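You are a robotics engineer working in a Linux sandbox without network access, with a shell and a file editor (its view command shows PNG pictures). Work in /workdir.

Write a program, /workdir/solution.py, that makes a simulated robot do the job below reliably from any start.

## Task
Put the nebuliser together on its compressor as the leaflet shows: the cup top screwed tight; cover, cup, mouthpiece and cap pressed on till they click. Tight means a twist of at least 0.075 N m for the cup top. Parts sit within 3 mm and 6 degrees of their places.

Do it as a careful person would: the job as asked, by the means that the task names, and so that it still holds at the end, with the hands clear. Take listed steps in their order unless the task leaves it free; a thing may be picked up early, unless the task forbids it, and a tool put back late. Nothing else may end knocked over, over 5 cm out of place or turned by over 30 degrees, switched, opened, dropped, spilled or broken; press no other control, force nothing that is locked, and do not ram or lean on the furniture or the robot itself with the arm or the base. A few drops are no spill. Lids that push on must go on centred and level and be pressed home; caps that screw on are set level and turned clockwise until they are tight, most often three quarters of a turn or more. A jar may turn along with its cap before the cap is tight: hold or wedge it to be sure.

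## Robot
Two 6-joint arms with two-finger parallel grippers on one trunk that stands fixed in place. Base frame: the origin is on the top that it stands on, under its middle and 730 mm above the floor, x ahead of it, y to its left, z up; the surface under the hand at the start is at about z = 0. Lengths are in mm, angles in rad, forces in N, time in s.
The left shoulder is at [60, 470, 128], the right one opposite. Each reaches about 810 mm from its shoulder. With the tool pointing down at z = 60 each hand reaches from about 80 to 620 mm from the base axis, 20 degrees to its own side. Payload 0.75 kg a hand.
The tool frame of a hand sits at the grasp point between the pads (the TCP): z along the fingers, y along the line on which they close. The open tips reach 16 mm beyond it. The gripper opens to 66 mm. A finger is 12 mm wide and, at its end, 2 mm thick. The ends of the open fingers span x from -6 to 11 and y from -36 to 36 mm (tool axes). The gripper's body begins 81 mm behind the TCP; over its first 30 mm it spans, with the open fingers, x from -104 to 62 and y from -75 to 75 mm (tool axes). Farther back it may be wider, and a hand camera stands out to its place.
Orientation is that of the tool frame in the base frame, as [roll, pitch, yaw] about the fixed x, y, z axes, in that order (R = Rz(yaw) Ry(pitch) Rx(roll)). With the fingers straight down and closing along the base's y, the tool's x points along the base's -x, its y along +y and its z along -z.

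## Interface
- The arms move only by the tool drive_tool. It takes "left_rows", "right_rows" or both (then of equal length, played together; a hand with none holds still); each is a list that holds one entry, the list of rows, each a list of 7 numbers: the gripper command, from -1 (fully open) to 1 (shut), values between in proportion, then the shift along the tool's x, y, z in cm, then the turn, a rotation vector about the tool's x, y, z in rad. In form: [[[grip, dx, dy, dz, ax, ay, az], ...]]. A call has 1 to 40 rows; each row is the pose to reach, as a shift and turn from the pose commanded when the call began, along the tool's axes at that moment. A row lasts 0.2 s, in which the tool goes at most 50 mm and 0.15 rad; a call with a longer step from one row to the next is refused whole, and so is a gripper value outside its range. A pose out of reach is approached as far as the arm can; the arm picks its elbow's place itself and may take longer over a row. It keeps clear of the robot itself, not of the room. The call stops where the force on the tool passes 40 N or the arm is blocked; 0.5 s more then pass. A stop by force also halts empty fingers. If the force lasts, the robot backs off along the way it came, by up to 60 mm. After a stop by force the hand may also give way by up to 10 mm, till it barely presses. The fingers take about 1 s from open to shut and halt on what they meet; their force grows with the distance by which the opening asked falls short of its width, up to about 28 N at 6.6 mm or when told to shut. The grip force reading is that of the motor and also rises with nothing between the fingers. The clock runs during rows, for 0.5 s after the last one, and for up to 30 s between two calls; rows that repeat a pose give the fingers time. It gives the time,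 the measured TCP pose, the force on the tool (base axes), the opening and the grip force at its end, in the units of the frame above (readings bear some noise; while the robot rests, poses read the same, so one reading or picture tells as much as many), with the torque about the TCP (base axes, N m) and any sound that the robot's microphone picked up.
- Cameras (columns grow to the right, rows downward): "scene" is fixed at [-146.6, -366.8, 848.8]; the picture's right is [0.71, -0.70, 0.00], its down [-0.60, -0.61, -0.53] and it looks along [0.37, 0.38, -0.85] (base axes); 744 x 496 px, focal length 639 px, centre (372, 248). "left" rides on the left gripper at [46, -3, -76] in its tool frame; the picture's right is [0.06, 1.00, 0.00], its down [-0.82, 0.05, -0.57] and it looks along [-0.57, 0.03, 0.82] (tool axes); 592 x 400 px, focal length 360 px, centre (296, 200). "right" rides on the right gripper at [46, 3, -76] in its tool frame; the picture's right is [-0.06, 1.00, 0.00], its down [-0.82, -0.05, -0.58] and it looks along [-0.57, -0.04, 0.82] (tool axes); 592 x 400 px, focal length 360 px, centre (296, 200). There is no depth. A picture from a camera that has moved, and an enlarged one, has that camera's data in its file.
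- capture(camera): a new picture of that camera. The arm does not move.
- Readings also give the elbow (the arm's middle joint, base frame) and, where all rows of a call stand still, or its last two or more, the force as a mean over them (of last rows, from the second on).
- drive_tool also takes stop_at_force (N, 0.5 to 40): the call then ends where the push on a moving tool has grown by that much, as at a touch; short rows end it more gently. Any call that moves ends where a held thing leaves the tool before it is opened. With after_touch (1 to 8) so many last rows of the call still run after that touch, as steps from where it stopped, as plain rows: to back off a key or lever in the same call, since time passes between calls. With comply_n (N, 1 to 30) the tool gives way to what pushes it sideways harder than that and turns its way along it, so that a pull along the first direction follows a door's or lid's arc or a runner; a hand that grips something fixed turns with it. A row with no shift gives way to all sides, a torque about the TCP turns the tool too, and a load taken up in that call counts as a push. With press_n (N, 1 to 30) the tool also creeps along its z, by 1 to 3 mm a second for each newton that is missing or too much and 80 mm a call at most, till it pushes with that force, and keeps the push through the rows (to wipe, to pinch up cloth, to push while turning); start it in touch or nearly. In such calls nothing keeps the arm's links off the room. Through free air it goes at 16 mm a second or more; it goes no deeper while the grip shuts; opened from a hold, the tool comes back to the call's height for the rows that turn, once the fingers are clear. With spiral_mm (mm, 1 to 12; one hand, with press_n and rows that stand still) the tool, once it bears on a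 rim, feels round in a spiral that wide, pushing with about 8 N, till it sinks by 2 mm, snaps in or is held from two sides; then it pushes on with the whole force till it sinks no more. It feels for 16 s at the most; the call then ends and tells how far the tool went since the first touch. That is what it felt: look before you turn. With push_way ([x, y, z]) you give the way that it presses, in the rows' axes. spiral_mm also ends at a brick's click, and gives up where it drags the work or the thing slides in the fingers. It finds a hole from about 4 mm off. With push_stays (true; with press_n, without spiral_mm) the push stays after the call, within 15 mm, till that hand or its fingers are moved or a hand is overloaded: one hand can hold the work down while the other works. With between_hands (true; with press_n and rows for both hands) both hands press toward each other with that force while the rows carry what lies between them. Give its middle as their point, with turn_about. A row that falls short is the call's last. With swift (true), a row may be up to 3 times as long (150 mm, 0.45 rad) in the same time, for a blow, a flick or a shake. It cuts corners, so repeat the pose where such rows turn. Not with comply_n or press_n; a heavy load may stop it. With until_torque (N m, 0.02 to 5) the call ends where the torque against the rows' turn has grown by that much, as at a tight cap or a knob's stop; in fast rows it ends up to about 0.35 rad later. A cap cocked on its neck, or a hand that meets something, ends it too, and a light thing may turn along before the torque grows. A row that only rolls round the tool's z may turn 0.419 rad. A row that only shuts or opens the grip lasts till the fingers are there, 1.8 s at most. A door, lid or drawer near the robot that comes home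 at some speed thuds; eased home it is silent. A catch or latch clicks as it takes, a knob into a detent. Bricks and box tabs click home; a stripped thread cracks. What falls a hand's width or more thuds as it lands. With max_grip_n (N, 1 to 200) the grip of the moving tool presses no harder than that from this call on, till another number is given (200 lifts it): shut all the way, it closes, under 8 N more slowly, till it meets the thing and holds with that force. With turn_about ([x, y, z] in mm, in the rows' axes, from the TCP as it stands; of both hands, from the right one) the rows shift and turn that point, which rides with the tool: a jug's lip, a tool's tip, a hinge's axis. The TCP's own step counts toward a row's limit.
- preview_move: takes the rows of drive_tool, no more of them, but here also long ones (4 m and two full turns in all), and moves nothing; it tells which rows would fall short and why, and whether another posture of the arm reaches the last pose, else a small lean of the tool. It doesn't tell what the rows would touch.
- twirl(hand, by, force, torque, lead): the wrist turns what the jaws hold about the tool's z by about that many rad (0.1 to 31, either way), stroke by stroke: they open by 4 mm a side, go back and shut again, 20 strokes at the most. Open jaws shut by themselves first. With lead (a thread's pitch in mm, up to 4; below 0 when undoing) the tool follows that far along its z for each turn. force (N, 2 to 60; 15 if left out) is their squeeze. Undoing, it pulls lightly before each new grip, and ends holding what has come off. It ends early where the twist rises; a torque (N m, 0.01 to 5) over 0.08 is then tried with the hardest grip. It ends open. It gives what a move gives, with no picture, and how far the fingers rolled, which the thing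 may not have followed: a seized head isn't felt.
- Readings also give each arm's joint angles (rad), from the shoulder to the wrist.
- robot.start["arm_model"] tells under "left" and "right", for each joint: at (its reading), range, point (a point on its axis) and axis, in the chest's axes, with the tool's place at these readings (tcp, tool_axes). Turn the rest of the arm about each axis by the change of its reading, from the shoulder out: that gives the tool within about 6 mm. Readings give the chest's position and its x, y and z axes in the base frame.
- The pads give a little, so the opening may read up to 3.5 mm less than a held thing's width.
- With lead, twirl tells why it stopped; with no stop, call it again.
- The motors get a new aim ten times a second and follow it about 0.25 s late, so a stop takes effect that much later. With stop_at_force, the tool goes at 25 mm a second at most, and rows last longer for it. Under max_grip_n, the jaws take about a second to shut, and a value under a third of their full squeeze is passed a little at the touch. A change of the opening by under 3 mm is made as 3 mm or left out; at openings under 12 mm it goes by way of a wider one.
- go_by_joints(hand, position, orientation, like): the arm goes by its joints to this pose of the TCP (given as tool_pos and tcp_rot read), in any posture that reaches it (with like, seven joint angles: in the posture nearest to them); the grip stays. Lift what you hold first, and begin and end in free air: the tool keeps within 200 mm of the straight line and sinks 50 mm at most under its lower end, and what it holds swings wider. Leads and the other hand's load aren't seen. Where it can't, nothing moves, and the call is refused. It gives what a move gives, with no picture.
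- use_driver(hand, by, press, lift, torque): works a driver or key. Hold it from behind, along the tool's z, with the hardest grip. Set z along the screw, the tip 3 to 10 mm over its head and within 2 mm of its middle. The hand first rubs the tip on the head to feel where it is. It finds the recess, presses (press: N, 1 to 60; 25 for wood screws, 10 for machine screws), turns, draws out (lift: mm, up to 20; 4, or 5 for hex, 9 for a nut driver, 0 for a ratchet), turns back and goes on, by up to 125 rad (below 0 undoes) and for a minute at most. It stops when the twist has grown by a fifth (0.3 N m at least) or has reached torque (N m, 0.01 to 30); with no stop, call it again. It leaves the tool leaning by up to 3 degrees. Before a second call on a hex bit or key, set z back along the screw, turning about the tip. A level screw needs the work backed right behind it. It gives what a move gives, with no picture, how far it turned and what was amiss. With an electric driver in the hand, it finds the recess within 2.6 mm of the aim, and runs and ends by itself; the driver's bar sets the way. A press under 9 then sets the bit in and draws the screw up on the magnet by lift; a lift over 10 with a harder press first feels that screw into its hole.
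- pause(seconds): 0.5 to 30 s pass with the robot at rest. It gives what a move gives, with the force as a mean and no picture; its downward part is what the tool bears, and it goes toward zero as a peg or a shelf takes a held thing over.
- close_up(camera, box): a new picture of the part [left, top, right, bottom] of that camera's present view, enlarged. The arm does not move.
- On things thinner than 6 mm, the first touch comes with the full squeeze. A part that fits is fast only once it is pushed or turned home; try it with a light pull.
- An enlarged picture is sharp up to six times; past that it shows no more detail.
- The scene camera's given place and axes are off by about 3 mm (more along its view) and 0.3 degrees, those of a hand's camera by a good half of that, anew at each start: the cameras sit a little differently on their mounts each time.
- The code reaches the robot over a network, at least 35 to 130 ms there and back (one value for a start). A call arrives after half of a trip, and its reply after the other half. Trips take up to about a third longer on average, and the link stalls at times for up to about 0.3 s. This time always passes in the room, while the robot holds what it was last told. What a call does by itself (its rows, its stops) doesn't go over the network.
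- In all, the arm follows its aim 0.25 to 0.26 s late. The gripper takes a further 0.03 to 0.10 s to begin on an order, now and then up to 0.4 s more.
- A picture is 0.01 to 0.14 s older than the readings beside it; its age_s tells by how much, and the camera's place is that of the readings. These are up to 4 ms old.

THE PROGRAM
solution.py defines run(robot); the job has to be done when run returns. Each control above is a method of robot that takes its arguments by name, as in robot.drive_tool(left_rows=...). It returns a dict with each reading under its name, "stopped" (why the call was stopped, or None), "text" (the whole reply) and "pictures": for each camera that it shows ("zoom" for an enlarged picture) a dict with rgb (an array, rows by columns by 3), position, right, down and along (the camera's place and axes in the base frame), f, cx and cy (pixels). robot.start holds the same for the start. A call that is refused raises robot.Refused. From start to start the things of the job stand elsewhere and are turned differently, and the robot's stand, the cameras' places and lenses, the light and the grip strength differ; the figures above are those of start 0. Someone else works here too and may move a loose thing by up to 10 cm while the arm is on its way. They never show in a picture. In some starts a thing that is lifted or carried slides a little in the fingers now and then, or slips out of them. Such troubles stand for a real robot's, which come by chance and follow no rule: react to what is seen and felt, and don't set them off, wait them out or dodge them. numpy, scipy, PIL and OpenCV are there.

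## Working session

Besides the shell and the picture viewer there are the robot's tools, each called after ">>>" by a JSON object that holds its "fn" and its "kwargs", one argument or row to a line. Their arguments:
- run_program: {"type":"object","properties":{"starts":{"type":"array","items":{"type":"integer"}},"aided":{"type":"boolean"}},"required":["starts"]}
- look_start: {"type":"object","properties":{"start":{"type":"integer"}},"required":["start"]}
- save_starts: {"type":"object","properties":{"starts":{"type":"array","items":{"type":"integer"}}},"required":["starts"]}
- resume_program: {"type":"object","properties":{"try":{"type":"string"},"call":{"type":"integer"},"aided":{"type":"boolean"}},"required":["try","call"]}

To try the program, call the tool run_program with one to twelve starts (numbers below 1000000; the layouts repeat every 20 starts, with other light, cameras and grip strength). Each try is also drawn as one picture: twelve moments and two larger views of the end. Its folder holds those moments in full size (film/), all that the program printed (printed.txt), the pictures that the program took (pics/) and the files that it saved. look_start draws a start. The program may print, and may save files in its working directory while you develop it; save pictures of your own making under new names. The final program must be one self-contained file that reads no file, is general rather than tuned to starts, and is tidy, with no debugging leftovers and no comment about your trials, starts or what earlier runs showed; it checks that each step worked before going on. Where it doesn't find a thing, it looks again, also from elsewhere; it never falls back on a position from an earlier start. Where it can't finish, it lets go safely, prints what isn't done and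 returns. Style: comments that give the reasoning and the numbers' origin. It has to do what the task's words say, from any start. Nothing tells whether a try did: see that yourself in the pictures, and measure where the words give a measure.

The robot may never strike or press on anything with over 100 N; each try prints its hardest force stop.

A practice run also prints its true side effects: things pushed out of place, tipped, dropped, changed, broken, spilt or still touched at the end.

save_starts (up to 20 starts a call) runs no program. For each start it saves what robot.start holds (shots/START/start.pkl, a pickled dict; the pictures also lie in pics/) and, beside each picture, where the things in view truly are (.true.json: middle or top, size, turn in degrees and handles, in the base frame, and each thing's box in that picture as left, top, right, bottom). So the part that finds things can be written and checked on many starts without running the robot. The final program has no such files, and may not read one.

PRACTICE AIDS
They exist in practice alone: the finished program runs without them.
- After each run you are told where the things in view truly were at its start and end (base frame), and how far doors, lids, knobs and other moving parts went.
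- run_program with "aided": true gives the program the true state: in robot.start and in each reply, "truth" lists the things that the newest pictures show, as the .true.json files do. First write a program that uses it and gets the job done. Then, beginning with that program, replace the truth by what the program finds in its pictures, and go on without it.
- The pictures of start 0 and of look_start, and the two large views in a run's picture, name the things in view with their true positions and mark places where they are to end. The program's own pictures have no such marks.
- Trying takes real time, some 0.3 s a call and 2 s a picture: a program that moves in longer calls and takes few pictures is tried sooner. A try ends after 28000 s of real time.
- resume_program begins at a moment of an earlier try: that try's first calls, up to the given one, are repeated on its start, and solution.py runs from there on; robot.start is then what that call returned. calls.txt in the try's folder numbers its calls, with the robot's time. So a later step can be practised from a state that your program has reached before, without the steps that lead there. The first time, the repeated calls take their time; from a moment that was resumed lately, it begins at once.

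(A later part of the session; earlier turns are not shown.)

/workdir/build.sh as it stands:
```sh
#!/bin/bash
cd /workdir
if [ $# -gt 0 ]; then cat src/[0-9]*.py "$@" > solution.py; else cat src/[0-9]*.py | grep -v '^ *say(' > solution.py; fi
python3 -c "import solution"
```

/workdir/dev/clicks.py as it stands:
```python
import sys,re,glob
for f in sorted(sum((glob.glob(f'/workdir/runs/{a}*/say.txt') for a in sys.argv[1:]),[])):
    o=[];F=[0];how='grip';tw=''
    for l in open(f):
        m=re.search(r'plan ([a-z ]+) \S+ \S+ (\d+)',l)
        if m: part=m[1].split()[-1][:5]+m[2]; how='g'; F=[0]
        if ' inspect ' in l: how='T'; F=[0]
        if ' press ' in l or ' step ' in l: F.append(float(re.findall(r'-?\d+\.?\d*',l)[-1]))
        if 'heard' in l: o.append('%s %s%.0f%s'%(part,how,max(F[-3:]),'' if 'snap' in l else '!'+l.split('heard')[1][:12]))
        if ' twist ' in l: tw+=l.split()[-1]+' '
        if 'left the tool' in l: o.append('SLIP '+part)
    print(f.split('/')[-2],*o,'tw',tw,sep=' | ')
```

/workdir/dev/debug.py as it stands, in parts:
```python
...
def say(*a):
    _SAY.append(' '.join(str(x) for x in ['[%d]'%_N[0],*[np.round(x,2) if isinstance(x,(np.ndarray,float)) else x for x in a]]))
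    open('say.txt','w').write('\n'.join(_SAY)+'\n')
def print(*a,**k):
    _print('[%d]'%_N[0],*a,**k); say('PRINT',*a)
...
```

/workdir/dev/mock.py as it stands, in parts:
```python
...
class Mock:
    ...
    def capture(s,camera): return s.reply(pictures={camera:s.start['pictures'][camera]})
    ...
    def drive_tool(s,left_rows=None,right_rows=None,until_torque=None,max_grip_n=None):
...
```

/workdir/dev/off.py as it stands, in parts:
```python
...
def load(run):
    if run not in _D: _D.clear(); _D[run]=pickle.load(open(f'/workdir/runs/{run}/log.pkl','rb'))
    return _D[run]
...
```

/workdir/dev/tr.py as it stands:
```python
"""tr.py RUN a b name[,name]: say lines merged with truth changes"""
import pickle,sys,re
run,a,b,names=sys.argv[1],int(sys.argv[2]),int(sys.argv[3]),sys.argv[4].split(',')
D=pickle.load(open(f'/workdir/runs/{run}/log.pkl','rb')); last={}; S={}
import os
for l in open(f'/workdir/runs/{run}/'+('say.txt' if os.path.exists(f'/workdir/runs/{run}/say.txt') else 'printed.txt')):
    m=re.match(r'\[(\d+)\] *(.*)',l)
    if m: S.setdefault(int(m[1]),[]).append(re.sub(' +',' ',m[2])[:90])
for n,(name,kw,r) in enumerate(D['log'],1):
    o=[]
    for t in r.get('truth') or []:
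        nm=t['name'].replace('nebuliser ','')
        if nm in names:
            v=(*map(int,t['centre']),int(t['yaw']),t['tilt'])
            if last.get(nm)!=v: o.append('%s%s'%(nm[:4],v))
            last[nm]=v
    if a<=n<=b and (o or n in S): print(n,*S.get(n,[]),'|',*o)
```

```bash
cd /workdir && python3 dev/tr.py 023_start33 325 540 mouthpiece "valve cap" 2>&1 | cut -c1-190 | head -220
```

```text
326 cal 0.81 [1.18 1.22 0.47 1.1 1.89 0.91] |
328 cal 0.93 [1.11 1.05 0.69 1.14 1.93 1.03 0.98] errors [ 0. 0.29 0.14 -0.65 0.95 1.89 -0.46 -0.15 0.03] [ 0.39 -0.28 0.32] [159.31 -63.27  |
330 track 0.76 0.75 [0.36 0.17 0.37] 369 |
331 inspect cup top 0.95 [-0.31 0.36 -0.48] [-0.06 0.05 0.11] DONE cup top plan mouthpiece 62.69 72.7 12.0 |
334 spot mouthpiece [ 294.9 -347.59 2.08] -77.38 0.77 |
339 at grasp 0.82 [-0.31 -0.39 1.01] |
340 | mout(276, -353, 29, -74, 0)
341 gap 25.6 PRINT With the mouthpiece: the fingers closed to 26 mm on the mouthpiece | mout(276, -355, 29, -72, 2)
342 | mout(276, -354, 29, -72, 0)
345 spot mouthpiece None None None |
347 spot mouthpiece None None None |
349 spot mouthpiece [ 293.67 -347.15 3.33] 1.7 0.81 plan mouthpiece 161.18 92.7 12.0 |
353 spot mouthpiece [ 293.66 -348.03 2.87] -72.81 0.85 |
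356 spot mouthpiece None None None spot valve cap [ 188.63 -278.2 3.39] 0.37 0.79 |
358 spot mouthpiece None None None |
360 spot mouthpiece [ 293.33 -347.44 3.22] -18.41 0.82 plan mouthpiece 111.07 62.7 12.0 |
363 spot mouthpiece [ 293.88 -347.22 2.93] -73.44 0.79 |
366 spot mouthpiece None None None spot valve cap [ 188.44 -278.16 3.6 ] 0.16 0.77 |
368 spot mouthpiece None None None |
370 spot mouthpiece [ 293.6 -347.48 3.25] 0.29 0.8 plan mouthpiece 159.76 92.7 12.0 |
374 spot mouthpiece [ 293.4 -348.11 3.03] -72.94 0.86 |
377 spot mouthpiece None None None spot valve cap [ 188.5 -278.75 3.72] -0.25 0.74 |
379 spot mouthpiece None None None |
381 spot mouthpiece [ 293.66 -347.68 3.11] -0.12 0.81 plan mouthpiece 159.35 92.7 12.0 |
385 spot mouthpiece [ 293.57 -348.1 3.11] -72.8 0.87 PRINT With the mouthpiece: the mouthpiece does not stay where it was seen |
389 spot mouthpiece None None None spot valve cap [ 188.75 -278.47 3.65] -0.04 0.76 |
391 spot mouthpiece None None None |
393 spot mouthpiece [ 293.57 -347.63 3.25] -71.74 0.85 plan mouthpiece 67.73 72.7 12.0 |
396 spot mouthpiece [ 294.71 -346.79 1.77] -73.99 0.72 |
401 at grasp 0.81 [-0.08 -0.83 0.94] |
403 gap 20.5 | mout(276, -354, 29, -71, 0)
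404 | mout(277, -354, 54, -71, 0)
405 | mout(279, -355, 222, -71, 0)
406 | mout(158, -109, 221, -65, 0)
408 track 0.93 0.93 [-0.4 0.21 0.18] 215 |
409 | mout(156, -110, 212, -65, 1)
410 hold 0.72 [-0.63 -0.04 0.28 0.06 0.16 0.43] grip point [ 4.03 0.02 13.47] 20.5 |
411 | mout(157, -108, 209, -65, 0)
412 step [-0.14 0.69 25.27] 0.2 [1.6 0.3 2.6] | mout(157, -108, 206, -66, 0)
413 step [ 0.19 -0.54 22.08] 0.49 [1.4 2.6 3.5] | mout(156, -109, 203, -66, 1)
414 step [ 0.21 -0.98 20.08] 0.49 [1. 2.9 5.1] | mout(156, -109, 201, -66, 1)
415 step [ 0.18 -1.21 18.77] 0.47 [0.5 3. 4.8] | mout(156, -109, 200, -66, 0)
416 step [-0.3 -0.13 16.15] 0.54 [1.6 5.2 4.9] | mout(157, -108, 198, -66, 0)
417 step [ 0.4 0.1 15.35] 0.52 [1.9 2.4 4.7] | mout(157, -109, 197, -66, 0)
418 step [ 0.26 0.27 12.89] 0.6 [2.1 5.6 6.9] | mout(157, -109, 194, -66, 1)
419 step [ 0.26 0.18 11.76] 0.26 [2.6 7.3 8.3] | mout(157, -109, 193, -66, 0)
420 step [ 0.25 0.19 10.16] 0.26 [3.1 5.5 9.1] | mout(157, -108, 191, -66, 0)
421 step [0.23 0.13 7.17] 0.33 [3.6 9. 9.9] | mout(157, -109, 188, -66, 0)
422 step [0.19 0.6 6.36] 0.24 [3.3 6.9 9.6] | mout(157, -108, 188, -66, 0)
423 step [0.17 0.48 5.94] 0.11 [ 2.4 7.1 11.9] | mout(157, -108, 187, -66, 0)
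424 step [-0.05 0.32 5.63] 0.18 [ 2.7 5.7 13.8] |
425 step [-0.1 0.39 5.42] 0.34 [ 1.1 2.3 12.4] lowered 5.42 | mout(157, -109, 187, -66, 0)
426 press [-0.19 -0.1 -0.19] [ 2.9 5.2 14.6] | mout(157, -109, 186, -65, 0)
427 press [-0.29 -0.2 -0.29] [-0.3 -2.5 10.2] | mout(157, -109, 186, -66, 0)
428 press [-0.1 -0.1 -0.6] [ 2. 4.3 19.6] |
429 press [ 0.19 -0.2 -0.71] [ 1.4 3.5 17.2] |
430 press [-0.01 -0.7 -1.2 ] [-0.5 -0.7 15.5] | mout(157, -109, 185, -65, 1)
431 press [-0.01 -0.8 -1.3 ] [ 2.3 4.4 21.2] |
432 press [-0.39 -0.99 -3.69] [ 2.7 4.5 20.4] | mout(157, -109, 183, -65, 2)
433 !! drive_tool ['heard: snap'] press [-0.29 -1.09 -5.38] [ 1.6 5.2 24.4] | mout(157, -109, 181, -65, 2)
434 end [ 0.92 -0.41 0.13] True |
435 | mout(157, -109, 181, -65, 1)
440 track 0.73 0.73 [0.09 0.66 0.38] 424 |
441 inspect mouthpiece 0.79 [-0.54 0.99 -0.69] [0.51 0.54 1.35] DONE mouthpiece plan valve cap 56.04 72.7 12.0 |
444 spot valve cap [ 189.41 -277.86 2.68] -0.38 0.97 |
449 at grasp 0.97 [0.05 0.23 0.05] |
451 gap 26.6 |
456 track 0.77 0.76 [-0.29 -0.14 0.22] 432 |
458 hold 1.0 [-0.08 -0.1 -0.09 0.11 0.13 0.01] grip point [ 2.89 0.04 14.36] 26.6 |
460 step [-0.79 -0.9 15.89] 0.24 [1. 3.8 4.5] |
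461 step [ 0.16 0.08 15.59] 0.18 [-1. -3. 0.6] |
462 step [-0.47 -0.03 14.49] 0.11 [-0.3 0.9 4.1] |
463 step [-0.02 0.69 12.1 ] 0.18 [ 0.7 -0.2 5. ] |
464 step [-0.25 0.13 8.9 ] 0.24 [0.4 2.2 3.3] |
465 step [ 0.18 -0.41 6.19] 0.28 [0.8 3.1 4.5] |
466 step [ 0.02 -0.02 4.89] 0.28 [0.5 2.7 4.7] |
467 step [ 0.27 -0.4 3.19] 0.3 [2.3 4.3 4.5] |
468 step [ 0.19 -0.25 1.98] 0.24 [0.6 2.2 4.5] |
469 step [-0.68 0.59 1.28] 0.16 [ 2.3 6.6 10.7] | mout(157, -109, 181, -65, 0)
470 step [-0.75 0.83 1.16] 0.58 [ 1.9 6.8 12.4] |
471 step [-0.38 0.57 1.17] 0.47 [-1.1 -2.7 5.8] |
472 step [-0.25 0.29 0.87] 0.41 [-1.6 -3.7 8.1] lowered 0.87 |
473 press [0. 0. 0.] [ 0.4 0.1 12.9] |
474 press [-0. -0.2 -0.1] [-0.9 -2.8 13.9] |
475 press [-0.1 -0.3 -0.2] [ 1.5 3.7 18.9] |
476 press [-0.1 -0.3 -0.2] [ 1.7 2.4 19.3] |
477 end [-0.27 0.28 0.78] False |
479 !! drive_tool ['heard: snap'] |
483 track 0.78 0.82 [0.02 0.56 0.14] 497 |
484 inspect valve cap 0.98 [-0.2 0.31 1.3 ] [-0.01 0.43 0.38] |
491 | mout(158, -109, 181, -65, 0)
493 press [0.2 0.5 0.1] [-3.3 -4.1 13.8] | mout(158, -108, 182, -65, 1)
494 press [0.4 0.8 0.1] [ -4.1 -10.6 10.5] | mout(158, -108, 182, -65, 2)
495 press [0.3 0.7 0.01] [-3.2 -5.5 13.5] |
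496 press [0.3 0.7 0.01] [-2.3 -1.8 15.3] |
497 press [0.3 0.3 0.01] [-0.2 4.4 21.1] | mout(158, -108, 182, -65, 1)
498 press [ 0.2 -0.2 -0.19] [-1.5 0.7 18.7] | mout(158, -109, 182, -65, 1)
499 press [ 0.2 -0.4 -0.28] [-1.2 2.7 21.4] | mout(158, -109, 181, -65, 0)
500 press [ 0.2 -0.3 -0.28] [ 1.8 7.4 29.1] |
501 press [ 0.1 -0.5 -0.28] [-1.1 2.6 28.2] |
502 press [ 0.1 -0.2 -0.29] [ 1.1 8.5 36.2] |
503 | mout(158, -108, 182, -65, 1)
504 PRINT With the valve cap: it is on its seat, but not fast | mout(158, -109, 182, -65, 1)
507 track 0.76 0.76 [-0.1 0.55 0.21] 496 |
508 inspect valve cap 0.98 [-0.59 0.74 1.31] [-0.65 -0.23 0.59] |
514 | mout(157, -109, 182, -65, 1)
517 | mout(157, -108, 182, -65, 1)
518 | mout(158, -108, 182, -65, 1)
519 | mout(157, -108, 182, -65, 1)
520 | mout(158, -109, 182, -65, 1)
521 press [ 0. -0.2 0.19] [ 2.5 6.4 10.9] |
522 press [-0.1 -0.39 0.17] [ 3.3 8.1 14.3] | mout(157, -109, 182, -65, 1)
523 press [ 0.01 -0.39 0.18] [ 1.8 6.4 13.1] | mout(158, -109, 182, -65, 1)
524 press [ 0.01 -0.49 0.08] [ 1.7 5.9 17.8] |
525 press [ 0. -0.59 0.07] [ 1.8 6.5 19.8] | mout(158, -109, 181, -65, 0)
526 press [-0.1 -0.69 -0.04] [ 1. 2.8 20.1] | mout(157, -109, 181, -65, 0)
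527 press [ 0.19 -0.89 -0.35] [ 1.6 7. 26. ] | mout(158, -109, 181, -65, 0)
528 press [ 0.09 -1.09 -0.36] [ 2.6 8.6 28. ] |
529 press [ 0.1 -0.3 -0.39] [ -5.6 -16.3 22.6] |
530 press [ 0.1 -0.3 -0.39] [ -3.4 -13.2 27.4] |
531 press [ 0.1 -0.3 -0.39] [ -2.8 -11.5 29.4] |
532 press [ 0.01 -0.2 -0.47] [ -5.2 -18. 26.2] |
533 press [ 0.01 -0.2 -0.47] [ -2.5 -11.6 33.1] |
534 press [ 0.1 -0.2 -0.48] [ -3.7 -11.7 34.3] |
535 | mout(157, -109, 181, -65, 0)
536 PRINT With the valve cap: it is on its seat, but not fast |
539 track 0.79 0.8 [0.22 0.55 0.04] 503 |
540 inspect valve cap 0.98 [-0.43 0.38 0.88] [-0.02 0.24 0.12] |
```

```bash
cd /workdir && python3 dev/clicks.py 023 | cut -c1-250
```

```text
023_start22 | cover12 g13 | cup28 T20 | mouth12 g23 | cap12 g16 | tw | -2.0 
023_start26 | cover16 T22 | cup12 g16 | mouth12 g21 | cap12 g14 | tw | -2.87 
023_start27 | cover12 g18 | cup36 g13 | mouth12 g23 | cap12 g19 | tw | -0.01 
023_start28 | cover12 g18 | cup12 T21 | mouth12 g24 | cap12 T24 | tw | 0.0 
023_start29 | cover12 g13 | cup28 T18 | mouth12 g23 | cap12 g16 | tw | -2.0 
023_start31 | cover12 T21 | cup12 T19 | mouth12 g22 | cap12 g18 | tw | -1.0 
023_start32 | cover12 T18 | cup12 g18 | mouth12 g24 | cap12 T21 | tw | -0.01 
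023_start33 | cover12 g14 | cup20 T14 | mouth12 g21 | cap12 g19 | tw | -4.0 
023_start35 | cover12 g15 | cup12 g18 | mouth12 g21 | cap12 g19 | tw | -1.02 
023_start36 | cover12 T15 | cup20 T20 | mouth12 g19 | cap12 g13 | tw | -2.0 
023_start37 | cover12 g18 | cup12 g17 | mouth12 g22 | cap12 g16 | tw | -3.99 
023_start39 | cover16 T19 | cup28 T21 | mouth12 g17 | cap12 g18 | tw | -0.0 
```

```bash
cd /workdir && cat dev/debug.py dev/tr.py dev/off.py; python3 - <<'E'
import pickle,numpy as np
L=pickle.load(open('runs/023_start33/log.pkl','rb'))
print(type(L),len(L)); print(L[478].keys() if isinstance(L[478],dict) else [type(x) for x in L[478]])
E
```

```text
# ======================= DEBUG TAIL =======================
import pickle as _pk, time as _time, traceback as _tb
_SPY=[]; _LOG=[]; _FITS=[]; _N=[0]
class _Spy:
    def __init__(s,robot): s._r=robot; s.start=robot.start; s.Refused=robot.Refused; s.last=robot.start; s.t=0; s.truth={}; _SPY.append(s)
    def __getattr__(s,name):
        f=getattr(s._r,name)
        def g(**kw):
            r=f(**kw); _N[0]+=1
            _LOG.append((name,kw,{k:v for k,v in r.items() if k!='pictures'}))
            for p in r.get('pictures',{}).values(): p['n']=_N[0]
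            if 'time' in r: s.last=r; s.t=r['time']
            if r.get('truth'): s.truth={**getattr(s,'truth',{}),**{t['name']:t for t in r['truth']}}
            extra=[l for l in r['text'].splitlines() if not l.startswith(('time','left_','right_','chest','left joints','right joints','taken','stops so far')) and 'times; it has' not in l]
            if extra: say('   !!',name,extra)
            return r
        return g
_vi=View.__init__
def _vinit(s,picture,camera,screens=()):
    _vi(s,picture,camera,screens); s.picture=picture
    if 'n' in picture: _VIEWS[picture['n']]=(camera,s.screens); _PICS[picture['n']]={**picture,'rgb':cv2.imencode('.png',picture['rgb'])[1]}
View.__init__=_vinit
_fit=fit
def overlay(v,shape,at):
    im=cv2.resize(v.picture['rgb'],None,fx=1.5,fy=1.5,interpolation=cv2.INTER_CUBIC)
    for p in (v.pixels(carried(at,v.edges(shape,at)[0]))+.5)*1.5-.5:
        cv2.circle(im,tuple(np.round(p*8).astype(int)),7,(255,0,0),-1,cv2.LINE_AA,3)
    return im
def fit(views,shape,guess,reach,expected,slack):
    r=_fit(views,shape,guess,reach,expected,slack)
    name=next((p.name.replace(' ','') for p in LEAFLET_ORDER if p.shape is shape),'comp')
    for v in views:
        im=overlay(v,shape,r.pose); cv2.putText(im,'%.2f'%r.support,(5,50),0,.8,(255,255,0),2)
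        key=(v.picture.get('n',0),name)
        if r.support>=_BEST.get(key,0): _BEST[key]=r.support; cv2.imwrite('o%04d_%s.jpg'%key,im[:,:,::-1])
        _PICS[key[0]]={**v.picture,'rgb':cv2.imencode('.png',v.picture['rgb'])[1]} if key[0] not in _PICS else _PICS[key[0]]
    _FITS.append(dict(name=name,views=[(v.picture.get('n',0),v.camera,[(s.solids,a) for s,a in v.screens]) for v in views],guess=guess,reach=reach,expected=expected,slack=slack,pose=r.pose,support=r.support))
    return r
_VIEWS={}; _BEST={}; _PICS={}
_SAY=[]; _print=print
def say(*a):
    _SAY.append(' '.join(str(x) for x in ['[%d]'%_N[0],*[np.round(x,2) if isinstance(x,(np.ndarray,float)) else x for x in a]]))
    open('say.txt','w').write('\n'.join(_SAY)+'\n')
def print(*a,**k):
    _print('[%d]'%_N[0],*a,**k); say('PRINT',*a)
_run=run
def run(robot):
    np.set_printoptions(suppress=True,linewidth=200,precision=2)
    t=_time.process_time(); w=_time.time()
    try: _run(_Spy(robot))
    except Exception: _tb.print_exc(file=__import__('sys').stdout)
    _pk.dump(dict(log=_LOG,fits=_FITS,pics=_PICS,views={n:(n,c,[(s.solids,a) for s,a in S]) for n,(c,S) in _VIEWS.items()},start=_SPY[0].start),open('log.pkl','wb'))
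    print('cpu %.0f wall %.0f'%(_time.process_time()-t,_time.time()-w))
def truth(*names,camera='scene'):
    r=_SPY[0].capture(camera=camera)
    return [(t['name'],t['centre'],t['yaw'],t['tilt']) for t in r.get('truth',[]) if t['name'] in names]
"""tr.py RUN a b name[,name]: say lines merged with truth changes"""
import pickle,sys,re
run,a,b,names=sys.argv[1],int(sys.argv[2]),int(sys.argv[3]),sys.argv[4].split(',')
D=pickle.load(open(f'/workdir/runs/{run}/log.pkl','rb')); last={}; S={}
import os
for l in open(f'/workdir/runs/{run}/'+('say.txt' if os.path.exists(f'/workdir/runs/{run}/say.txt') else 'printed.txt')):
    m=re.match(r'\[(\d+)\] *(.*)',l)
    if m: S.setdefault(int(m[1]),[]).append(re.sub(' +',' ',m[2])[:90])
for n,(name,kw,r) in enumerate(D['log'],1):
    o=[]
    for t in r.get('truth') or []:
        nm=t['name'].replace('nebuliser ','')
        if nm in names:
            v=(*map(int,t['centre']),int(t['yaw']),t['tilt'])
            if last.get(nm)!=v: o.append('%s%s'%(nm[:4],v))
            last[nm]=v
    if a<=n<=b and (o or n in S): print(n,*S.get(n,[]),'|',*o)
import sys,pickle,glob,time
exec(''.join(open(f).read() for f in sorted(glob.glob('/workdir/src/[0-9]*.py'))))
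np.set_printoptions(suppress=True,precision=2,linewidth=200)
def say(*a): pass
PARTS={p.name.replace(' ',''):p for p in LEAFLET_ORDER}
_D={}
def load(run):
    if run not in _D: _D.clear(); _D[run]=pickle.load(open(f'/workdir/runs/{run}/log.pkl','rb'))
    return _D[run]
def mkview(D,v):
    n,cam,scr=v; p=dict(D['pics'][n]); p['rgb']=cv2.imdecode(p['rgb'],1); S=[]
    for sol,a in scr: s=Shape([]); s.solids=[x if isinstance(x,tuple) else (x,np.zeros(3),1e4) for x in sol]; S.append((s,a))
    V=View(p,cam,S); V.picture=p; V.n=n; return V
def getfit(run,n,name=None):
    D=load(run); f=[f for f in D['fits'] if f['views'][-1][0]==n and name in(None,f['name'])][-1]; return mkview(D,f['views'][-1]),f
def overlay(v,shape,at,k=1.5):
    im=cv2.resize(v.picture['rgb'],None,fx=k,fy=k,interpolation=cv2.INTER_CUBIC)
    for p in (v.pixels(carried(at,v.edges(shape,at)[0]))+.5)*k-.5:
        cv2.circle(im,tuple(np.round(p*8).astype(int)),7,(255,0,0),-1,cv2.LINE_AA,3)
    return im
def save(ims,cols=3):
    ims=list(ims)
    while len(ims)%cols: ims.append(np.zeros_like(ims[0]))
    cv2.imwrite('/workdir/pics/m.png',np.vstack([np.hstack(ims[i:i+cols]) for i in range(0,len(ims),cols)])[:,:,::-1])
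<class 'dict'> 5Traceback (most recent call last):
  File "<stdin>", line 3, in <module>
KeyError: 478
```

```bash
cd /workdir && python3 - <<'E'
import pickle,numpy as np,glob
L=pickle.load(open('runs/023_start33/log.pkl','rb'))['log']
for n in list(range(336,343))+list(range(474,485)):
    name,kw,r=L[n-1]
    print(n,name,r.get('time'),r.get('right_tool_pos'),r.get('right_force'),r.get('right_finger_gap'),[ (t['name'][:5],t['centre'],t['tilt']) for t in r.get('truth') or [] if t['name'] in('valve cap','mouthpiece')], 'snap' in r['text'])
print([t for t in L[483][2]['truth'] if t['name']=='valve cap'])
print(L[478][2]['text'])
for d in sorted(glob.glob('runs/023_*')):
    L=pickle.load(open(d+'/log.pkl','rb'))['log']
    T={}
    for name,kw,r in L:
        for t in r.get('truth') or []: T[t['name']]=t
    print(d,[(T[k]['centre'][2],T[k]['tilt']) for k in ('filter cover','nebuliser cup','cup top','mouthpiece','valve cap')])
E
```

```text
336 drive_tool 582.5 [297.7, -345.8, 68.4] [0.9, 0.8, 4.9] 39.2 [('mouth', [276.0, -353.0, 29.0], 0), ('valve', [192.0, -278.0, 12.0], 0)] False
337 drive_tool 583.3 [297.8, -345.9, 64.9] [0.3, -1.2, 5.5] 39.2 [('mouth', [276.0, -353.0, 29.0], 0), ('valve', [192.0, -278.0, 12.0], 0)] False
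338 drive_tool 584.1 [297.2, -344.7, 63.0] [0.0, -1.7, 4.6] 39.2 [('mouth', [276.0, -353.0, 29.0], 0), ('valve', [192.0, -278.0, 12.0], 0)] False
339 close_up None None None None [('mouth', [276.0, -353.0, 29.0], 0), ('valve', [192.0, -278.0, 12.0], 0)] False
340 drive_tool 586.3 [297.4, -344.9, 62.2] [-1.0, -0.4, 2.4] 27.0 [('mouth', [276.0, -353.0, 29.0], 0), ('valve', [192.0, -278.0, 12.0], 0)] False
341 drive_tool 587.5 [297.3, -344.7, 62.2] [2.5, 1.9, 2.2] 25.6 [('mouth', [276.0, -355.0, 29.0], 2), ('valve', [192.0, -278.0, 12.0], 0)] False
342 drive_tool 589.4 [297.4, -344.7, 62.3] [-0.6, 0.3, 0.0] 39.6 [('mouth', [276.0, -354.0, 29.0], 0), ('valve', [192.0, -278.0, 12.0], 0)] False
474 drive_tool 924.5 [173.7, -96.3, 218.0] [-0.9, -2.8, 13.9] 26.6 [('mouth', [157.0, -109.0, 181.0], 0), ('valve', [177.0, -100.0, 205.0], 0)] False
475 drive_tool 925.3 [173.6, -96.4, 217.9] [1.5, 3.7, 18.9] 26.6 [('mouth', [157.0, -109.0, 181.0], 0), ('valve', [177.0, -100.0, 205.0], 0)] False
476 drive_tool 926.2 [173.6, -96.4, 217.9] [1.7, 2.4, 19.3] 26.6 [('mouth', [157.0, -109.0, 181.0], 0), ('valve', [177.0, -100.0, 205.0], 0)] False
477 drive_tool 927.6 [173.7, -96.0, 218.0] [-3.3, -7.0, 9.0] 26.6 [('mouth', [157.0, -109.0, 181.0], 0), ('valve', [177.0, -100.0, 205.0], 0)] False
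478 drive_tool 928.5 [173.9, -95.7, 218.2] [-1.3, -4.7, 5.3] 26.6 [('mouth', [157.0, -109.0, 181.0], 0), ('valve', [177.0, -99.0, 205.0], 0)] False
479 drive_tool 930.4 [174.2, -95.6, 218.6] [0.5, -0.7, -0.7] 40.0 [('mouth', [157.0, -109.0, 181.0], 0), ('valve', [177.0, -99.0, 205.0], 0)] True
480 drive_tool 932.0 [174.2, -94.9, 243.4] [-2.2, -9.3, -6.3] 40.0 [('mouth', [157.0, -109.0, 181.0], 0), ('valve', [177.0, -99.0, 205.0], 0)] False
481 drive_tool 933.3 [174.5, -94.0, 249.3] [-1.7, -9.4, -5.9] 65.9 [('mouth', [157.0, -109.0, 181.0], 0), ('valve', [177.0, -99.0, 205.0], 0)] False
482 drive_tool 934.9 [160.4, -138.5, 264.2] [2.3, 10.2, 5.3] 65.9 [('mouth', [157.0, -109.0, 181.0], 0), ('valve', [177.0, -99.0, 205.0], 0)] False
483 capture None None None None [('mouth', [157.0, -109.0, 181.0], 0), ('valve', [177.0, -99.0, 205.0], 0)] False
484 close_up None None None None [('mouth', [157.0, -109.0, 181.0], 0), ('valve', [177.0, -99.0, 205.0], 0)] False
[{'name': 'valve cap', 'centre': [177.0, -99.0, 205.0], 'size': [28.0, 28.0, 15.0], 'yaw': -56.0, 'tilt': 0, 'foot_top_z': [198.0, 213.0]}]
time: 930.4
left_tool_pos: [231.2, 345.9, 258.1]
left_tcp_rot: [3.141, -0.056, 1.55]
left_force: [-0.4, 0.5, 0.1]
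left_mean force: [-0.41, 0.47, -0.3]
left_wrist_torque: [-0.05, -0.02, -0.03]
left_finger_gap: 65.9
left_finger_force: 0.1
left_joint angles: [0.67, -0.459, 0.0, 1.916, -0.045, 1.721, -0.929]
left_elbow: [-2.0, 518.9, 423.0]
right_tool_pos: [174.2, -95.6, 218.6]
right_tcp_rot: [-3.14, 0.225, -1.85]
right_force: [0.5, -0.7, -0.7]
right_mean force: [-0.05, -1.1, -0.76]
right_wrist_torque: [0.03, 0.06, 0.02]
right_finger_gap: 40.0
right_finger_force: 0.1
right_joint angles: [1.274, -0.04, 0.0, 1.669, 0.002, 1.29, -0.019]
right_elbow: [74.0, -424.9, 430.0]
right joints allow a turn about the tool's z of: [2.967, -2.967]
chest position: [-0.2, 0.1, 128.1]
chest axes: [[1.0, 0.0, 0.0], [0.0, 1.0, 0.0], [0.0, 0.0, 1.0]]
heard: snap
runs/023_start22 [(94.0, 0), (112.0, 0), (151.0, 0), (181.0, 0), (204.0, 0)]
runs/023_start26 [(94.0, 0), (112.0, 0), (151.0, 0), (181.0, 0), (204.0, 0)]
runs/023_start27 [(94.0, 0), (112.0, 0), (151.0, 0), (181.0, 1), (204.0, 1)]
runs/023_start28 [(94.0, 0), (112.0, 0), (151.0, 0), (181.0, 0), (204.0, 0)]
runs/023_start29 [(94.0, 0), (112.0, 0), (151.0, 0), (181.0, 0), (204.0, 0)]
runs/023_start31 [(94.0, 0), (112.0, 0), (151.0, 0), (181.0, 0), (204.0, 0)]
runs/023_start32 [(94.0, 0), (112.0, 0), (151.0, 0), (181.0, 0), (204.0, 0)]
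runs/023_start33 [(94.0, 0), (112.0, 0), (151.0, 0), (181.0, 0), (205.0, 0)]
runs/023_start35 [(94.0, 0), (112.0, 0), (151.0, 0), (182.0, 1), (204.0, 1)]
runs/023_start36 [(94.0, 0), (112.0, 0), (151.0, 0), (181.0, 1), (204.0, 1)]
runs/023_start37 [(94.0, 0), (112.0, 0), (151.0, 0), (182.0, 0), (204.0, 0)]
runs/023_start39 [(94.0, 0), (112.0, 0), (151.0, 0), (181.0, 0), (204.0, 0)]
```

```bash
cd /workdir && python3 - <<'E'
import pickle,numpy as np,glob
for d in sorted(glob.glob('runs/023_*')):
    L=pickle.load(open(d+'/log.pkl','rb'))['log']
    T={}; out=[]
    for n,(name,kw,r) in enumerate(L,1):
        old=dict(T)
        for t in r.get('truth') or []: T[t['name']]=t
        k='valve cap'
        if k in T and T[k]['centre'][2]>190 and T[k]['centre'][2]<207 and 'right_force' in r and np.hypot(*(np.array(T[k]['centre'][:2])-T['cup top']['centre'][:2]))<3:
            key=(T[k]['centre'][2],T[k]['foot_top_z'][0],T[k]['foot_top_z'][1])
            if not out or out[-1][1]!=key or 'snap' in r['text']: out.append((n,key,r['right_force'][2],'SNAP'*('snap' in r['text'])))
    print(d[-2:],T['mouthpiece']['centre'][2],T['mouthpiece']['foot_top_z'],' '.join('%d:%d/%d/%d,%.0fN%s'%(n,*k,f,s) for n,k,f,s in out[:8]))
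E
grep -h "inspect valve" runs/023_*/say.txt
```

```text
22 181.0 [156.0, 206.0] 417:205/198/213,5N 418:205/197/213,7N 425:204/196/212,18NSNAP
26 181.0 [156.0, 207.0] 484:206/198/214,5N 485:205/198/213,9N 486:205/197/213,11N 488:205/197/212,12N 490:204/196/211,9NSNAP 491:204/196/212,8N
27 181.0 [156.0, 207.0] 406:206/198/213,6N 407:205/198/213,7N 410:205/197/213,10N 416:204/196/212,16NSNAP
28 181.0 [156.0, 206.0] 418:206/198/213,10N 419:205/198/213,14N 420:205/197/213,11N 424:205/197/212,21N 425:205/197/213,14N 427:205/198/213,6N 440:205/197/213,12N 447:205/197/212,24N
29 181.0 [156.0, 206.0] 421:206/199/214,4N 422:205/198/213,6N 424:205/197/213,13N 428:204/196/212,18NSNAP
31 181.0 [156.0, 206.0] 432:205/197/213,12N 436:205/197/212,10N 437:205/197/213,12N 438:205/197/212,15N 441:204/196/211,23NSNAP 442:204/196/212,8N
32 181.0 [156.0, 207.0] 409:205/198/213,6N 411:205/197/213,9N 416:205/197/212,11N 422:205/197/213,4N 423:205/198/213,2N 436:205/197/213,6N 447:205/196/213,19N 448:204/196/213,21N
33 181.0 [156.0, 206.0] 468:206/198/213,4N 469:205/198/213,11N 470:205/197/213,12N 474:205/197/212,14N 478:205/197/213,5N 479:205/198/213,-1NSNAP 492:205/197/213,6N 498:205/198/213,19N
35 182.0 [156.0, 207.0] 438:205/198/213,6N 441:205/197/213,9N 449:204/196/212,18NSNAP
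36 181.0 [155.0, 207.0] 448:206/198/214,5N 449:205/198/213,6N 451:205/197/213,8N 457:204/196/212,8NSNAP
37 182.0 [156.0, 207.0] 447:206/199/214,3N 448:205/197/213,8N 455:205/197/212,16N 456:204/196/212,16NSNAP
39 181.0 [156.0, 206.0] 446:206/199/214,6N 447:205/197/213,11N 453:205/197/212,15N 454:205/197/213,16N 455:204/196/211,25NSNAP 456:204/196/212,17N 458:204/196/211,6N
[433] inspect valve cap 0.98 [-0.    0.36 -0.03] [-0.21 -0.08 -0.71]
[498] inspect valve cap 0.98 [0.09 0.36 0.31] [-0.13  0.06 -1.26]
[424] inspect valve cap 0.98 [ 0.51 -0.56  0.85] [ 0.45  1.16 -0.16]
[432] inspect valve cap 0.98 [0.15 0.41 1.76] [-0.23  0.52 -0.31]
[453] inspect valve cap 0.97 [0.12 0.16 0.63] [-0.12 -0.09  0.42]
[436] inspect valve cap 0.98 [0.12 0.27 0.45] [-0.14  0.44  0.18]
[449] inspect valve cap 1.0 [ 0.06  0.07 -0.06] [-0.05  0.42  0.17]
[428] inspect valve cap 0.99 [-0.14  0.16  1.63] [-0.14  0.05 -0.59]
[454] inspect valve cap 0.98 [0.19 0.04 0.61] [-0.13  0.36 -0.74]
[484] inspect valve cap 0.98 [-0.2   0.31  1.3 ] [-0.01  0.43  0.38]
[508] inspect valve cap 0.98 [-0.59  0.74  1.31] [-0.65 -0.23  0.59]
[540] inspect valve cap 0.98 [-0.43  0.38  0.88] [-0.02  0.24  0.12]
[564] inspect valve cap 0.99 [-0.3   0.33  1.19] [-0.01  0.38  0.55]
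[591] inspect valve cap 0.98 [-0.18  0.15  1.44] [0.07 0.43 0.49]
[457] inspect valve cap 0.99 [0.68 0.3  1.12] [-0.4   0.92  0.5 ]
[465] inspect valve cap 0.98 [ 0.24 -0.14 -0.03] [ 0.86  0.4  -0.22]
[464] inspect valve cap 0.98 [ 0.45 -0.04  0.67] [-0.01  0.24 -0.51]
[463] inspect valve cap 0.98 [0.09 0.04 0.05] [0.03 0.17 0.1 ]
```

```bash
cd /workdir && cat dev/mkresume.py; ls dev; tail -5 runs/023_start33/calls.txt; sed -n 476,482p runs/023_start33/calls.txt | cut -c1-200
```

```text
"""usage: mkresume.py RUN BODYFILE : builds solution.py whose run() is the body (def run(robot)), with robot.start restored"""
import sys,pickle,base64,zlib,subprocess,numpy as np
D=pickle.load(open(f'/workdir/runs/{sys.argv[1]}/log.pkl','rb')); st=D['start']
for p in st['pictures'].values(): p['rgb']=np.zeros_like(p['rgb'])
blob=base64.b64encode(zlib.compress(pickle.dumps(st))).decode()
open('/workdir/dev/_res.py','w').write(open(sys.argv[2]).read()+f'''
_body=run
def run(robot):
    import pickle,base64,zlib
    st=pickle.loads(zlib.decompress(base64.b64decode("{blob}")))
    robot.pause(seconds=0.5); robot.start=st
    _body(robot)
''')
subprocess.run(['/workdir/build.sh','dev/_res.py','dev/debug.py'])
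_res.py
cal004.pkl
cal1.py
clicks.py
debug.py
dims.py
dims1.py
dims2.py
ed.py
fr1.py
fr2.py
fr3.py
fr4.py
fr5.py
lag.py
lagfit.py
lagplot.py
layouts.py
mkresume.py
mock.py
off.py
prof.py
s.sh
t_comp.py
tips.py
tr.py
trk.py
vis0.py
x_base.py
x_kin.py
x_push.py
x_screw.py
609 1071.9 s drive_tool
610 1074.3 s drive_tool
611 1076.0 s drive_tool
612 1078.3 s drive_tool
613 1082.0 s drive_tool
476 926.2 s drive_tool
477 927.6 s drive_tool
478 928.5 s drive_tool
479 930.4 s drive_tool
480 932.0 s drive_tool
481 933.3 s drive_tool
482 934.9 s drive_tool
```

```bash
cd /workdir && cat > solution.py <<'E'
import numpy as np
from scipy.spatial.transform import Rotation
def run(robot):
    r=robot.pause(seconds=0.5)
    R=Rotation.from_euler('xyz',r['right_tcp_rot']).as_matrix()
    robot.capture(camera='right')
    def go(g,dz):
        r=robot.drive_tool(right_rows=[[[g,*(R.T@[0,0,dz/10]).tolist(),0,0,0]]*3])
        print(g,dz,r['right_tool_pos'],r['right_force'],r['right_finger_gap'],[(t['name'][:3],t['centre'][2],t['foot_top_z']) for t in r.get('truth') or [] if t['name'] in('valve cap','mouthpiece')],[l for l in r['text'].splitlines() if 'heard' in l])
    go(0,0); go(1,0)
    for k in range(16): go(1,1.5)
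    go(-1,0)
E
```

```text
(no output)
```

>>> {"fn": "resume_program", "kwargs": {
  "try": "023_start33",
  "call": 479,
  "aided": true
}}

```text
start 33: the program ran to its end; ended at 956 s after 21 calls; force stops 0; side effects: none; picture: runs/024_start33/film.png
truly, at the start (base frame, mm): nebuliser compressor middle [161.0, -63.0, 49.0], turned -66.0 degrees; air filter middle [187.0, 175.0, 15.0], turned -97.0 degrees; baffle middle [297.0, 247.0, 29.0], turned -97.0 degrees; filter cover middle [202.0, 258.0, 18.0], turned -97.0 degrees; nebuliser cup middle [285.0, 168.0, 32.0], turned -97.0 degrees; cup top middle [295.0, -262.0, 27.0], turned -77.0 degrees; mouthpiece middle [276.0, -353.0, 29.0], turned -77.0 degrees; valve cap middle [192.0, -278.0, 12.0], turned -72.0 degrees; filter tray middle [244.0, 210.0, 7.0], turned -97.0 degrees; nebuliser leaflet middle [517.0, -111.0, 133.0], turned -94.0 degrees; mouthpiece tray middle [257.0, -312.0, 7.0], turned -77.0 degrees
truly, at the end (base frame, mm): nebuliser compressor middle [162.0, -73.0, 49.0], turned -69.0 degrees; baffle middle [176.0, -111.0, 134.0], turned -139.0 degrees; filter cover middle [151.0, -29.0, 94.0], turned -124.0 degrees; nebuliser cup middle [176.0, -111.0, 112.0], turned -124.0 degrees; cup top middle [176.0, -111.0, 151.0], turned 161.0 degrees; mouthpiece middle [156.0, -119.0, 182.0], turned -67.0 degrees; valve cap middle [176.0, -110.0, 206.0], turned -55.0 degrees; filter tray middle [244.0, 210.0, 7.0], turned -97.0 degrees; mouthpiece tray middle [257.0, -311.0, 7.0], turned -77.0 degrees; nebuliser leaflet middle [517.0, -111.0, 133.0], turned -94.0 degrees
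0 0 [174.3, -95.5, 218.5] [-0.8, -0.6, -0.8] 32.8 [('mou', 181.0, [156.0, 206.0]), ('val', 205.0, [198.0, 213.0])] []
1 0 [174.3, -95.5, 218.5] [0.2, -0.9, 0.9] 26.6 [('mou', 181.0, [156.0, 206.0]), ('val', 205.0, [198.0, 213.0])] []
1 1.5 [174.2, -95.4, 218.4] [0.2, 3.6, 6.5] 26.6 [('mou', 181.0, [156.0, 206.0]), ('val', 205.0, [198.0, 213.0])] []
1 1.5 [174.2, -95.4, 218.4] [0.3, 0.6, 2.2] 26.6 [('mou', 181.0, [156.0, 206.0]), ('val', 205.0, [198.0, 213.0])] []
1 1.5 [174.2, -95.5, 218.4] [0.2, -1.1, 0.3] 26.6 [('mou', 181.0, [156.0, 206.0]), ('val', 205.0, [198.0, 213.0])] []
1 1.5 [174.2, -95.7, 218.5] [-1.0, -6.6, -0.5] 26.6 [('mou', 181.0, [156.0, 206.0]), ('val', 205.0, [198.0, 213.0])] []
1 1.5 [174.2, -95.7, 218.5] [-2.5, -6.8, -3.2] 26.6 [('mou', 181.0, [156.0, 206.0]), ('val', 205.0, [198.0, 213.0])] []
1 1.5 [173.9, -96.0, 218.6] [-1.1, -4.6, -3.9] 26.6 [('mou', 181.0, [156.0, 207.0]), ('val', 205.0, [198.0, 213.0])] []
1 1.5 [173.8, -96.4, 218.7] [-1.1, -4.9, -4.4] 26.6 [('mou', 181.0, [156.0, 207.0]), ('val', 205.0, [198.0, 213.0])] []
1 1.5 [173.1, -97.3, 219.1] [-2.0, -5.5, -7.4] 26.6 [('mou', 182.0, [156.0, 207.0]), ('val', 206.0, [198.0, 213.0])] []
1 1.5 [173.0, -97.3, 219.1] [-3.0, -9.2, -8.6] 26.6 [('mou', 182.0, [156.0, 207.0]), ('val', 206.0, [198.0, 214.0])] []
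1 1.5 [173.1, -98.2, 218.6] [-3.3, -11.0, -11.6] 26.6 [('mou', 181.0, [156.0, 207.0]), ('val', 205.0, [198.0, 213.0])] []
1 1.5 [172.9, -98.4, 218.7] [-4.1, -12.2, -12.6] 26.6 [('mou', 181.0, [156.0, 207.0]), ('val', 205.0, [198.0, 213.0])] []
1 1.5 [171.6, -98.7, 219.4] [-4.4, -10.9, -13.4] 26.6 [('mou', 182.0, [157.0, 208.0]), ('val', 206.0, [199.0, 214.0])] []
1 1.5 [171.4, -98.8, 220.8] [-4.3, -11.2, -20.8] 26.6 [('mou', 184.0, [159.0, 209.0]), ('val', 208.0, [200.0, 215.0])] []
1 1.5 [171.6, -99.0, 221.7] [-4.1, -11.6, -21.3] 26.6 [('mou', 185.0, [160.0, 210.0]), ('val', 209.0, [201.0, 216.0])] []
1 1.5 [171.3, -99.5, 222.6] [-3.6, -11.8, -20.6] 26.6 [('mou', 186.0, [160.0, 211.0]), ('val', 209.0, [202.0, 217.0])] []
1 1.5 [171.5, -99.7, 223.5] [-3.3, -11.1, -21.3] 26.6 [('mou', 186.0, [161.0, 212.0]), ('val', 210.0, [203.0, 218.0])] []
-1 0 [174.8, -97.0, 231.0] [1.0, 0.5, -4.8] 65.9 [('mou', 182.0, [156.0, 207.0]), ('val', 206.0, [198.0, 214.0])] []
```

```bash
cd /workdir && python3 - <<'E'
import re,glob,numpy as np
for f in sorted(glob.glob('runs/02[123]_*/say.txt')):
    o=[]
    for l in open(f):
        m=re.match(r'\[(\d+)\] hold ([\d.]+) \[(.*?)\] grip point \[(.*?)\]',l)
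        if m:
            d=np.array(m[3].split(),float); g=np.array(m[4].split(),float)-[3,0,15]
            o.append('%.2f/%.1f/%.1f'%(float(m[2]),np.linalg.norm(d[:3]),np.linalg.norm(d[3:])))
    print(f[5:16],*o)
E
grep -h "!!" runs/02[123]_*/say.txt | sed 's/^\[[0-9]*\]//' | sed 's/[0-9.]\+/N/g' | sort | uniq -c | sort -rn | cut -c1-260
```

```text
021_start25 0.91/0.7/0.1 0.90/0.7/0.2 0.80/0.2/0.1 0.86/0.3/0.2 0.83/1.0/0.2
021_start30 0.86/0.8/0.1 0.93/0.5/0.3 0.89/2.1/0.7 0.89/0.7/0.5 0.95/0.3/0.1 0.86/1.9/2.2 0.88/1.3/1.5 0.99/2.0/0.2
021_start34 0.86/1.0/0.4 0.93/0.4/0.4 0.77/0.2/0.3 0.88/1.0/0.5 0.92/0.8/0.2 0.93/0.0/0.2 0.86/1.0/0.7
022_start21 0.99/0.2/0.2 0.99/1.2/0.0 0.80/0.7/0.6 0.91/0.6/0.2 0.85/2.8/1.7 0.91/0.3/0.2 0.98/0.7/0.0
022_start22 0.95/1.2/0.2 0.95/0.8/0.3
022_start23 0.91/0.6/0.1 0.98/1.0/0.2 0.80/1.0/0.2 0.94/0.7/0.1 0.90/0.5/0.1 0.85/0.6/0.7 0.99/0.3/0.2
022_start24 0.86/0.4/0.2 0.90/1.1/0.1 0.78/0.5/0.5 0.78/0.4/0.3 0.90/0.6/0.0 0.82/1.8/0.8 0.98/0.3/0.4 1.00/0.7/0.3
022_start25 0.89/0.2/0.1 0.88/0.1/0.3 0.79/0.7/0.1 0.87/0.3/0.2 0.85/0.7/0.3 0.81/0.3/0.5 0.85/0.5/1.0 0.99/0.4/0.2
022_start34 0.85/0.9/0.1 0.90/1.4/0.3 0.74/0.9/0.3 0.87/1.1/0.1 0.94/0.5/0.1 0.86/0.3/2.5 0.99/0.4/0.2
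023_start22 0.91/0.3/0.0 0.97/0.4/0.3 0.76/1.3/1.1 0.93/0.6/0.1 0.87/1.4/0.2 0.87/0.5/0.8 0.97/1.6/0.6
023_start26 0.96/0.8/0.5 0.93/0.1/0.6 0.82/0.9/0.4 0.80/0.7/0.9 0.91/0.9/0.3 0.92/2.7/0.3 0.83/0.1/0.4 0.97/0.5/0.2
023_start27 0.94/0.2/0.0 0.97/0.5/0.2 0.85/0.7/0.4 0.94/0.5/0.4 0.93/0.1/0.2 0.82/0.5/0.9 1.00/0.7/0.2
023_start28 0.96/0.5/0.1 0.90/0.5/0.2 0.77/1.0/0.3 0.95/1.2/0.6 0.81/1.9/3.5 0.78/0.7/1.8 0.91/0.4/0.1
023_start29 0.88/1.6/0.2 0.94/0.4/0.3 0.75/0.7/0.3 0.90/1.2/0.2 0.80/0.9/0.2 0.72/0.9/0.5 0.92/1.0/0.3
023_start31 0.90/0.5/0.2 0.95/1.7/0.1 0.80/1.2/0.3 0.93/0.3/0.5 0.84/0.6/0.1 0.75/0.3/0.4 0.98/0.4/0.1
023_start32 0.89/0.3/0.1 0.92/0.5/0.2 0.81/0.7/0.1 0.95/0.3/0.2 0.84/0.4/0.1 0.73/0.4/0.4 0.99/1.4/0.3
023_start33 0.95/1.0/0.2 0.96/0.5/0.0 0.80/0.5/0.1 0.87/0.3/0.5 0.93/0.1/0.0 0.72/0.7/0.5 1.00/0.2/0.2
023_start35 0.89/0.5/0.1 0.95/1.0/1.4 0.79/0.5/0.4 0.82/0.7/1.0 0.89/0.7/0.3 0.91/2.3/0.1 0.81/1.1/3.2 1.00/0.8/0.2
023_start36 0.96/1.3/0.1 0.93/1.9/0.2 0.79/0.4/0.2 0.89/0.8/0.1 0.94/0.3/0.0 0.89/0.4/0.4 0.86/1.1/1.4 0.99/1.3/0.3
023_start37 0.96/0.5/0.1 0.97/0.3/0.4 0.85/1.2/0.5 0.84/0.1/0.2 0.93/0.9/0.3 0.78/1.5/0.2 0.77/1.1/0.7 0.97/0.6/0.5
023_start39 0.94/0.2/0.3 0.88/0.2/0.2 0.72/1.7/0.9 0.82/0.8/0.2 0.92/0.3/0.3 0.85/1.1/2.3 0.97/0.5/0.1
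     77     !! drive_tool ['heard: snap']
     18     !! drive_tool ['stopped in row N (right hand): the torque grew by the amount asked; the commanded pose is now the measured one']
      4     !! drive_tool ['stopped in row N (left hand): the force on the tool passed its limit at N N (the readings are from after the stop); the commanded pose is now the measured one']
      2     !! drive_tool ['stopped in row N (left hand): the torque grew by the amount asked; the commanded pose is now the measured one']
```

```bash
cd /workdir && python3 dev/tr.py 023_start26 0 100 compressor | cut -c1-200 | grep -v step; echo; python3 dev/tr.py 023_start35 95 140 compressor | cut -c1-200 | grep -v step; echo;  python3 dev/tr.py 023_start37 325 372 compressor | cut -c1-200 | grep -v step
```

```text
1 | comp(174, -75, 49, 170, 0)
8 cal 0.83 [0.46 0.46] |
10 cal 0.89 [0.55 0.77 0.63] |
12 cal 0.78 [0.65 0.95 0.38 0.72] |
14 cal 0.87 [0.72 0.59 0.61 1.32 1.65] |
16 cal 0.87 [0.89 0.82 0.39 1.3 1.76 0.81] errors [ 0. -0.5 0.11 0.57 -0.95 -2.56 0.15 0.28 -0.27] [ 0.06 -0.08 0.04] [173.94 -75.88  |
18 spot air filter [201.14 151.91 4. ] -0.27 0.89 spot filter cover [200.1 235.62 3.9 ] -0.61 0.89 spot cup [299.01 163.07 2.44] 1.07 0.78 spot baffle [295.89 243.65 3.82] 0.23 0.81 plan air filter -6
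21 spot air filter [200.91 150.91 4.43] 0.27 0.88 |
26 at grasp 0.96 [-0.12 -0.27 -0.06] |
28 gap 17.5 |
33 track 0.96 0.96 [0.26 0.04 0.15] 296 |
36 hold 0.96 [-0.54 -0.55 -0.05 -0.48 0.1 0.01] grip point [ 1.85 -0.09 14.28] 17.5 |
60 cal 0.76 [3.59 2.52] |
62 cal 0.79 [4.41 1.45 0.97] |
64 cal 0.84 [4.4 1.5 1.22 0.57] |
66 cal 0.78 [5.4 0.93 0.75 1.07 1.32] |
68 cal 0.78 [5.57 0.9 0.86 1.21 1.31 0.96] |
70 cal 0.64 [5. 1.41 1.37 1.11 1.83 2.09 8.95] errors [ 0.06 0.73 -0.33 0.72 -0.74 1.86 -0.56 0.07 -0.1 ] [0.31 0.58 0.3 ] [175.7 -72.66  PRINT With the air filter: the views of the compressor do not 
75 cal 0.78 [2.01 2.02] |
77 cal 0.8 [2.69 1.39 1.5 ] |
79 cal 0.81 [3.51 1.06 1.32 0.79] |
81 cal 0.77 [3.8 0.74 1.11 0.75 0.78] |
83 cal 0.76 [3.51 1.03 1.17 1.05 0.62 1.34] |
85 cal 0.8 [3.34 1.18 1.21 1.24 0.71 1.52 1.28] errors [ 0.04 0.16 -0.06 0.72 -0.83 1.78 -0.09 0.04 -0.02] [-0.04 0.13 -0.38] [175.82 -73. |
87 track 0.81 0.81 [ 0. -0.04 -0.01] 443 |
88 inspect air filter 0.9 [-0.41 0.35 -0.21] [-0.26 -0.2 1.08] DONE air filter |
95 cal 0.82 [0.48 0.51] |
97 cal 0.82 [0.6 0.57 0.72] |
99 cal 0.77 [0.75 0.83 0.55 0.79] |

95 press [ 0.08 -0.01 -0.07] [-4.8 8.4 12.7] |
96 press [ 0.08 -0.11 -0.17] [-3.3 5.6 15.4] |
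97 press [ 0.08 -0.11 -0.27] [-3.3 9.3 14.5] |
98 !! drive_tool ['heard: snap'] press [-0.23 0.39 -1.54] [-1.9 5. 17.2] |
99 end [-0.29 0.1 -0.78] True |
100 | comp(258, -16, 49, -143, 0)
105 track 0.63 0.99 [ 0.72 -0.39 0.57] 160 PRINT With the filter cover: the compressor is no longer where it was |
110 cal 0.91 [0.88 0.88] |
112 cal 0.95 [1.12 0.65 0.36] |
114 cal 0.94 [1.79 1.48 0.57 2.21] |
116 cal 0.92 [1.38 2.14 0.87 2.16 1.5 ] |
118 cal 0.92 [1.61 2.21 1.29 2.59 1.45 2.18] |
120 cal 0.94 [1.57 1.65 1.23 2.59 1.3 2.41 2.66] errors [-0.02 -0.17 0.09 2.69 1.77 -3.69 -0.19 0.01 -0.02] [0.32 0.43 0.04] [244.46 -21.35 |
122 track 0.99 0.99 [ 0.33 -0.42 0.64] 174 |
123 inspect filter cover 0.91 [ 0.06 0.49 -0.52] [-0.01 -0.4 -0.95] DONE filter cover plan cup -45.24 -73.5 12.0 |
126 spot cup [340.05 187.47 3.62] 1.34 0.75 |
131 at grasp 0.76 [-0.02 -0.53 0.3 ] |
133 gap 39.7 |
138 track 0.94 0.97 [-0.85 -0.04 0.05] 233 |
140 hold 0.79 [ 0.34 0.05 0.34 -0.34 0.19 -0.07] grip point [ 2.43 0.08 14.02] 39.7 |

333 !! drive_tool ['stopped in row 15 (right hand): the torque grew by the amount asked; the c | comp(220, -54, 49, 15, 0)
334 twist -3.99 stroke 5.24 0.0 46.9 [-2.58 2.97 5.63] [-4.85 2.4 -2.36] [-4. -9. 0.8] |
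343 cal 0.82 [1.73 1.59] |
345 cal 0.87 [1.56 2.37 0.46] |
347 cal 0.75 [1.46 2.29 1.7 5.14] |
349 cal 0.72 [3.44 1.46 2.11 7.03 7.43] |
351 cal 0.76 [3.83 1.4 2.27 6.76 8.83 7.04] |
353 cal 0.82 [3.41 1.01 2.11 7.28 9.41 7.74 2.6 ] errors [ 0.08 0.17 -0.42 -2.7 -0.25 1.77 0.1 0.16 0.53] [-0.56 -0.31 -0.34] [227.4 -56.84  PRINT With the cup top: the views of the compressor do not 
358 cal 0.84 [1.12 1.13] |
360 cal 0.86 [0.93 1.78 0.56] |
362 cal 0.75 [1.43 1.47 1.8 6.02] |
364 cal 0.73 [1.8 1.44 1.71 5.78 5.46] |
366 cal 0.73 [2.08 1.2 1.45 5.6 3.89 2.18] |
368 cal 0.8 [1.68 1.08 1.43 6.03 3.87 1.57 1.96] errors [ 0.04 0.79 -0.09 -2.67 -0.27 1.69 -0.67 -0.04 -0.03] [-0.2 0.08 0.18] [226.57 -57. |
370 track 0.82 0.8 [0.33 0.45 0.68] 208 |
371 inspect cup top 0.92 [ 0.59 0.49 -0.23] [ 0.07 0.1 -0.29] DONE cup top plan mouthpiece -48.97 54.06 12.0 |
```

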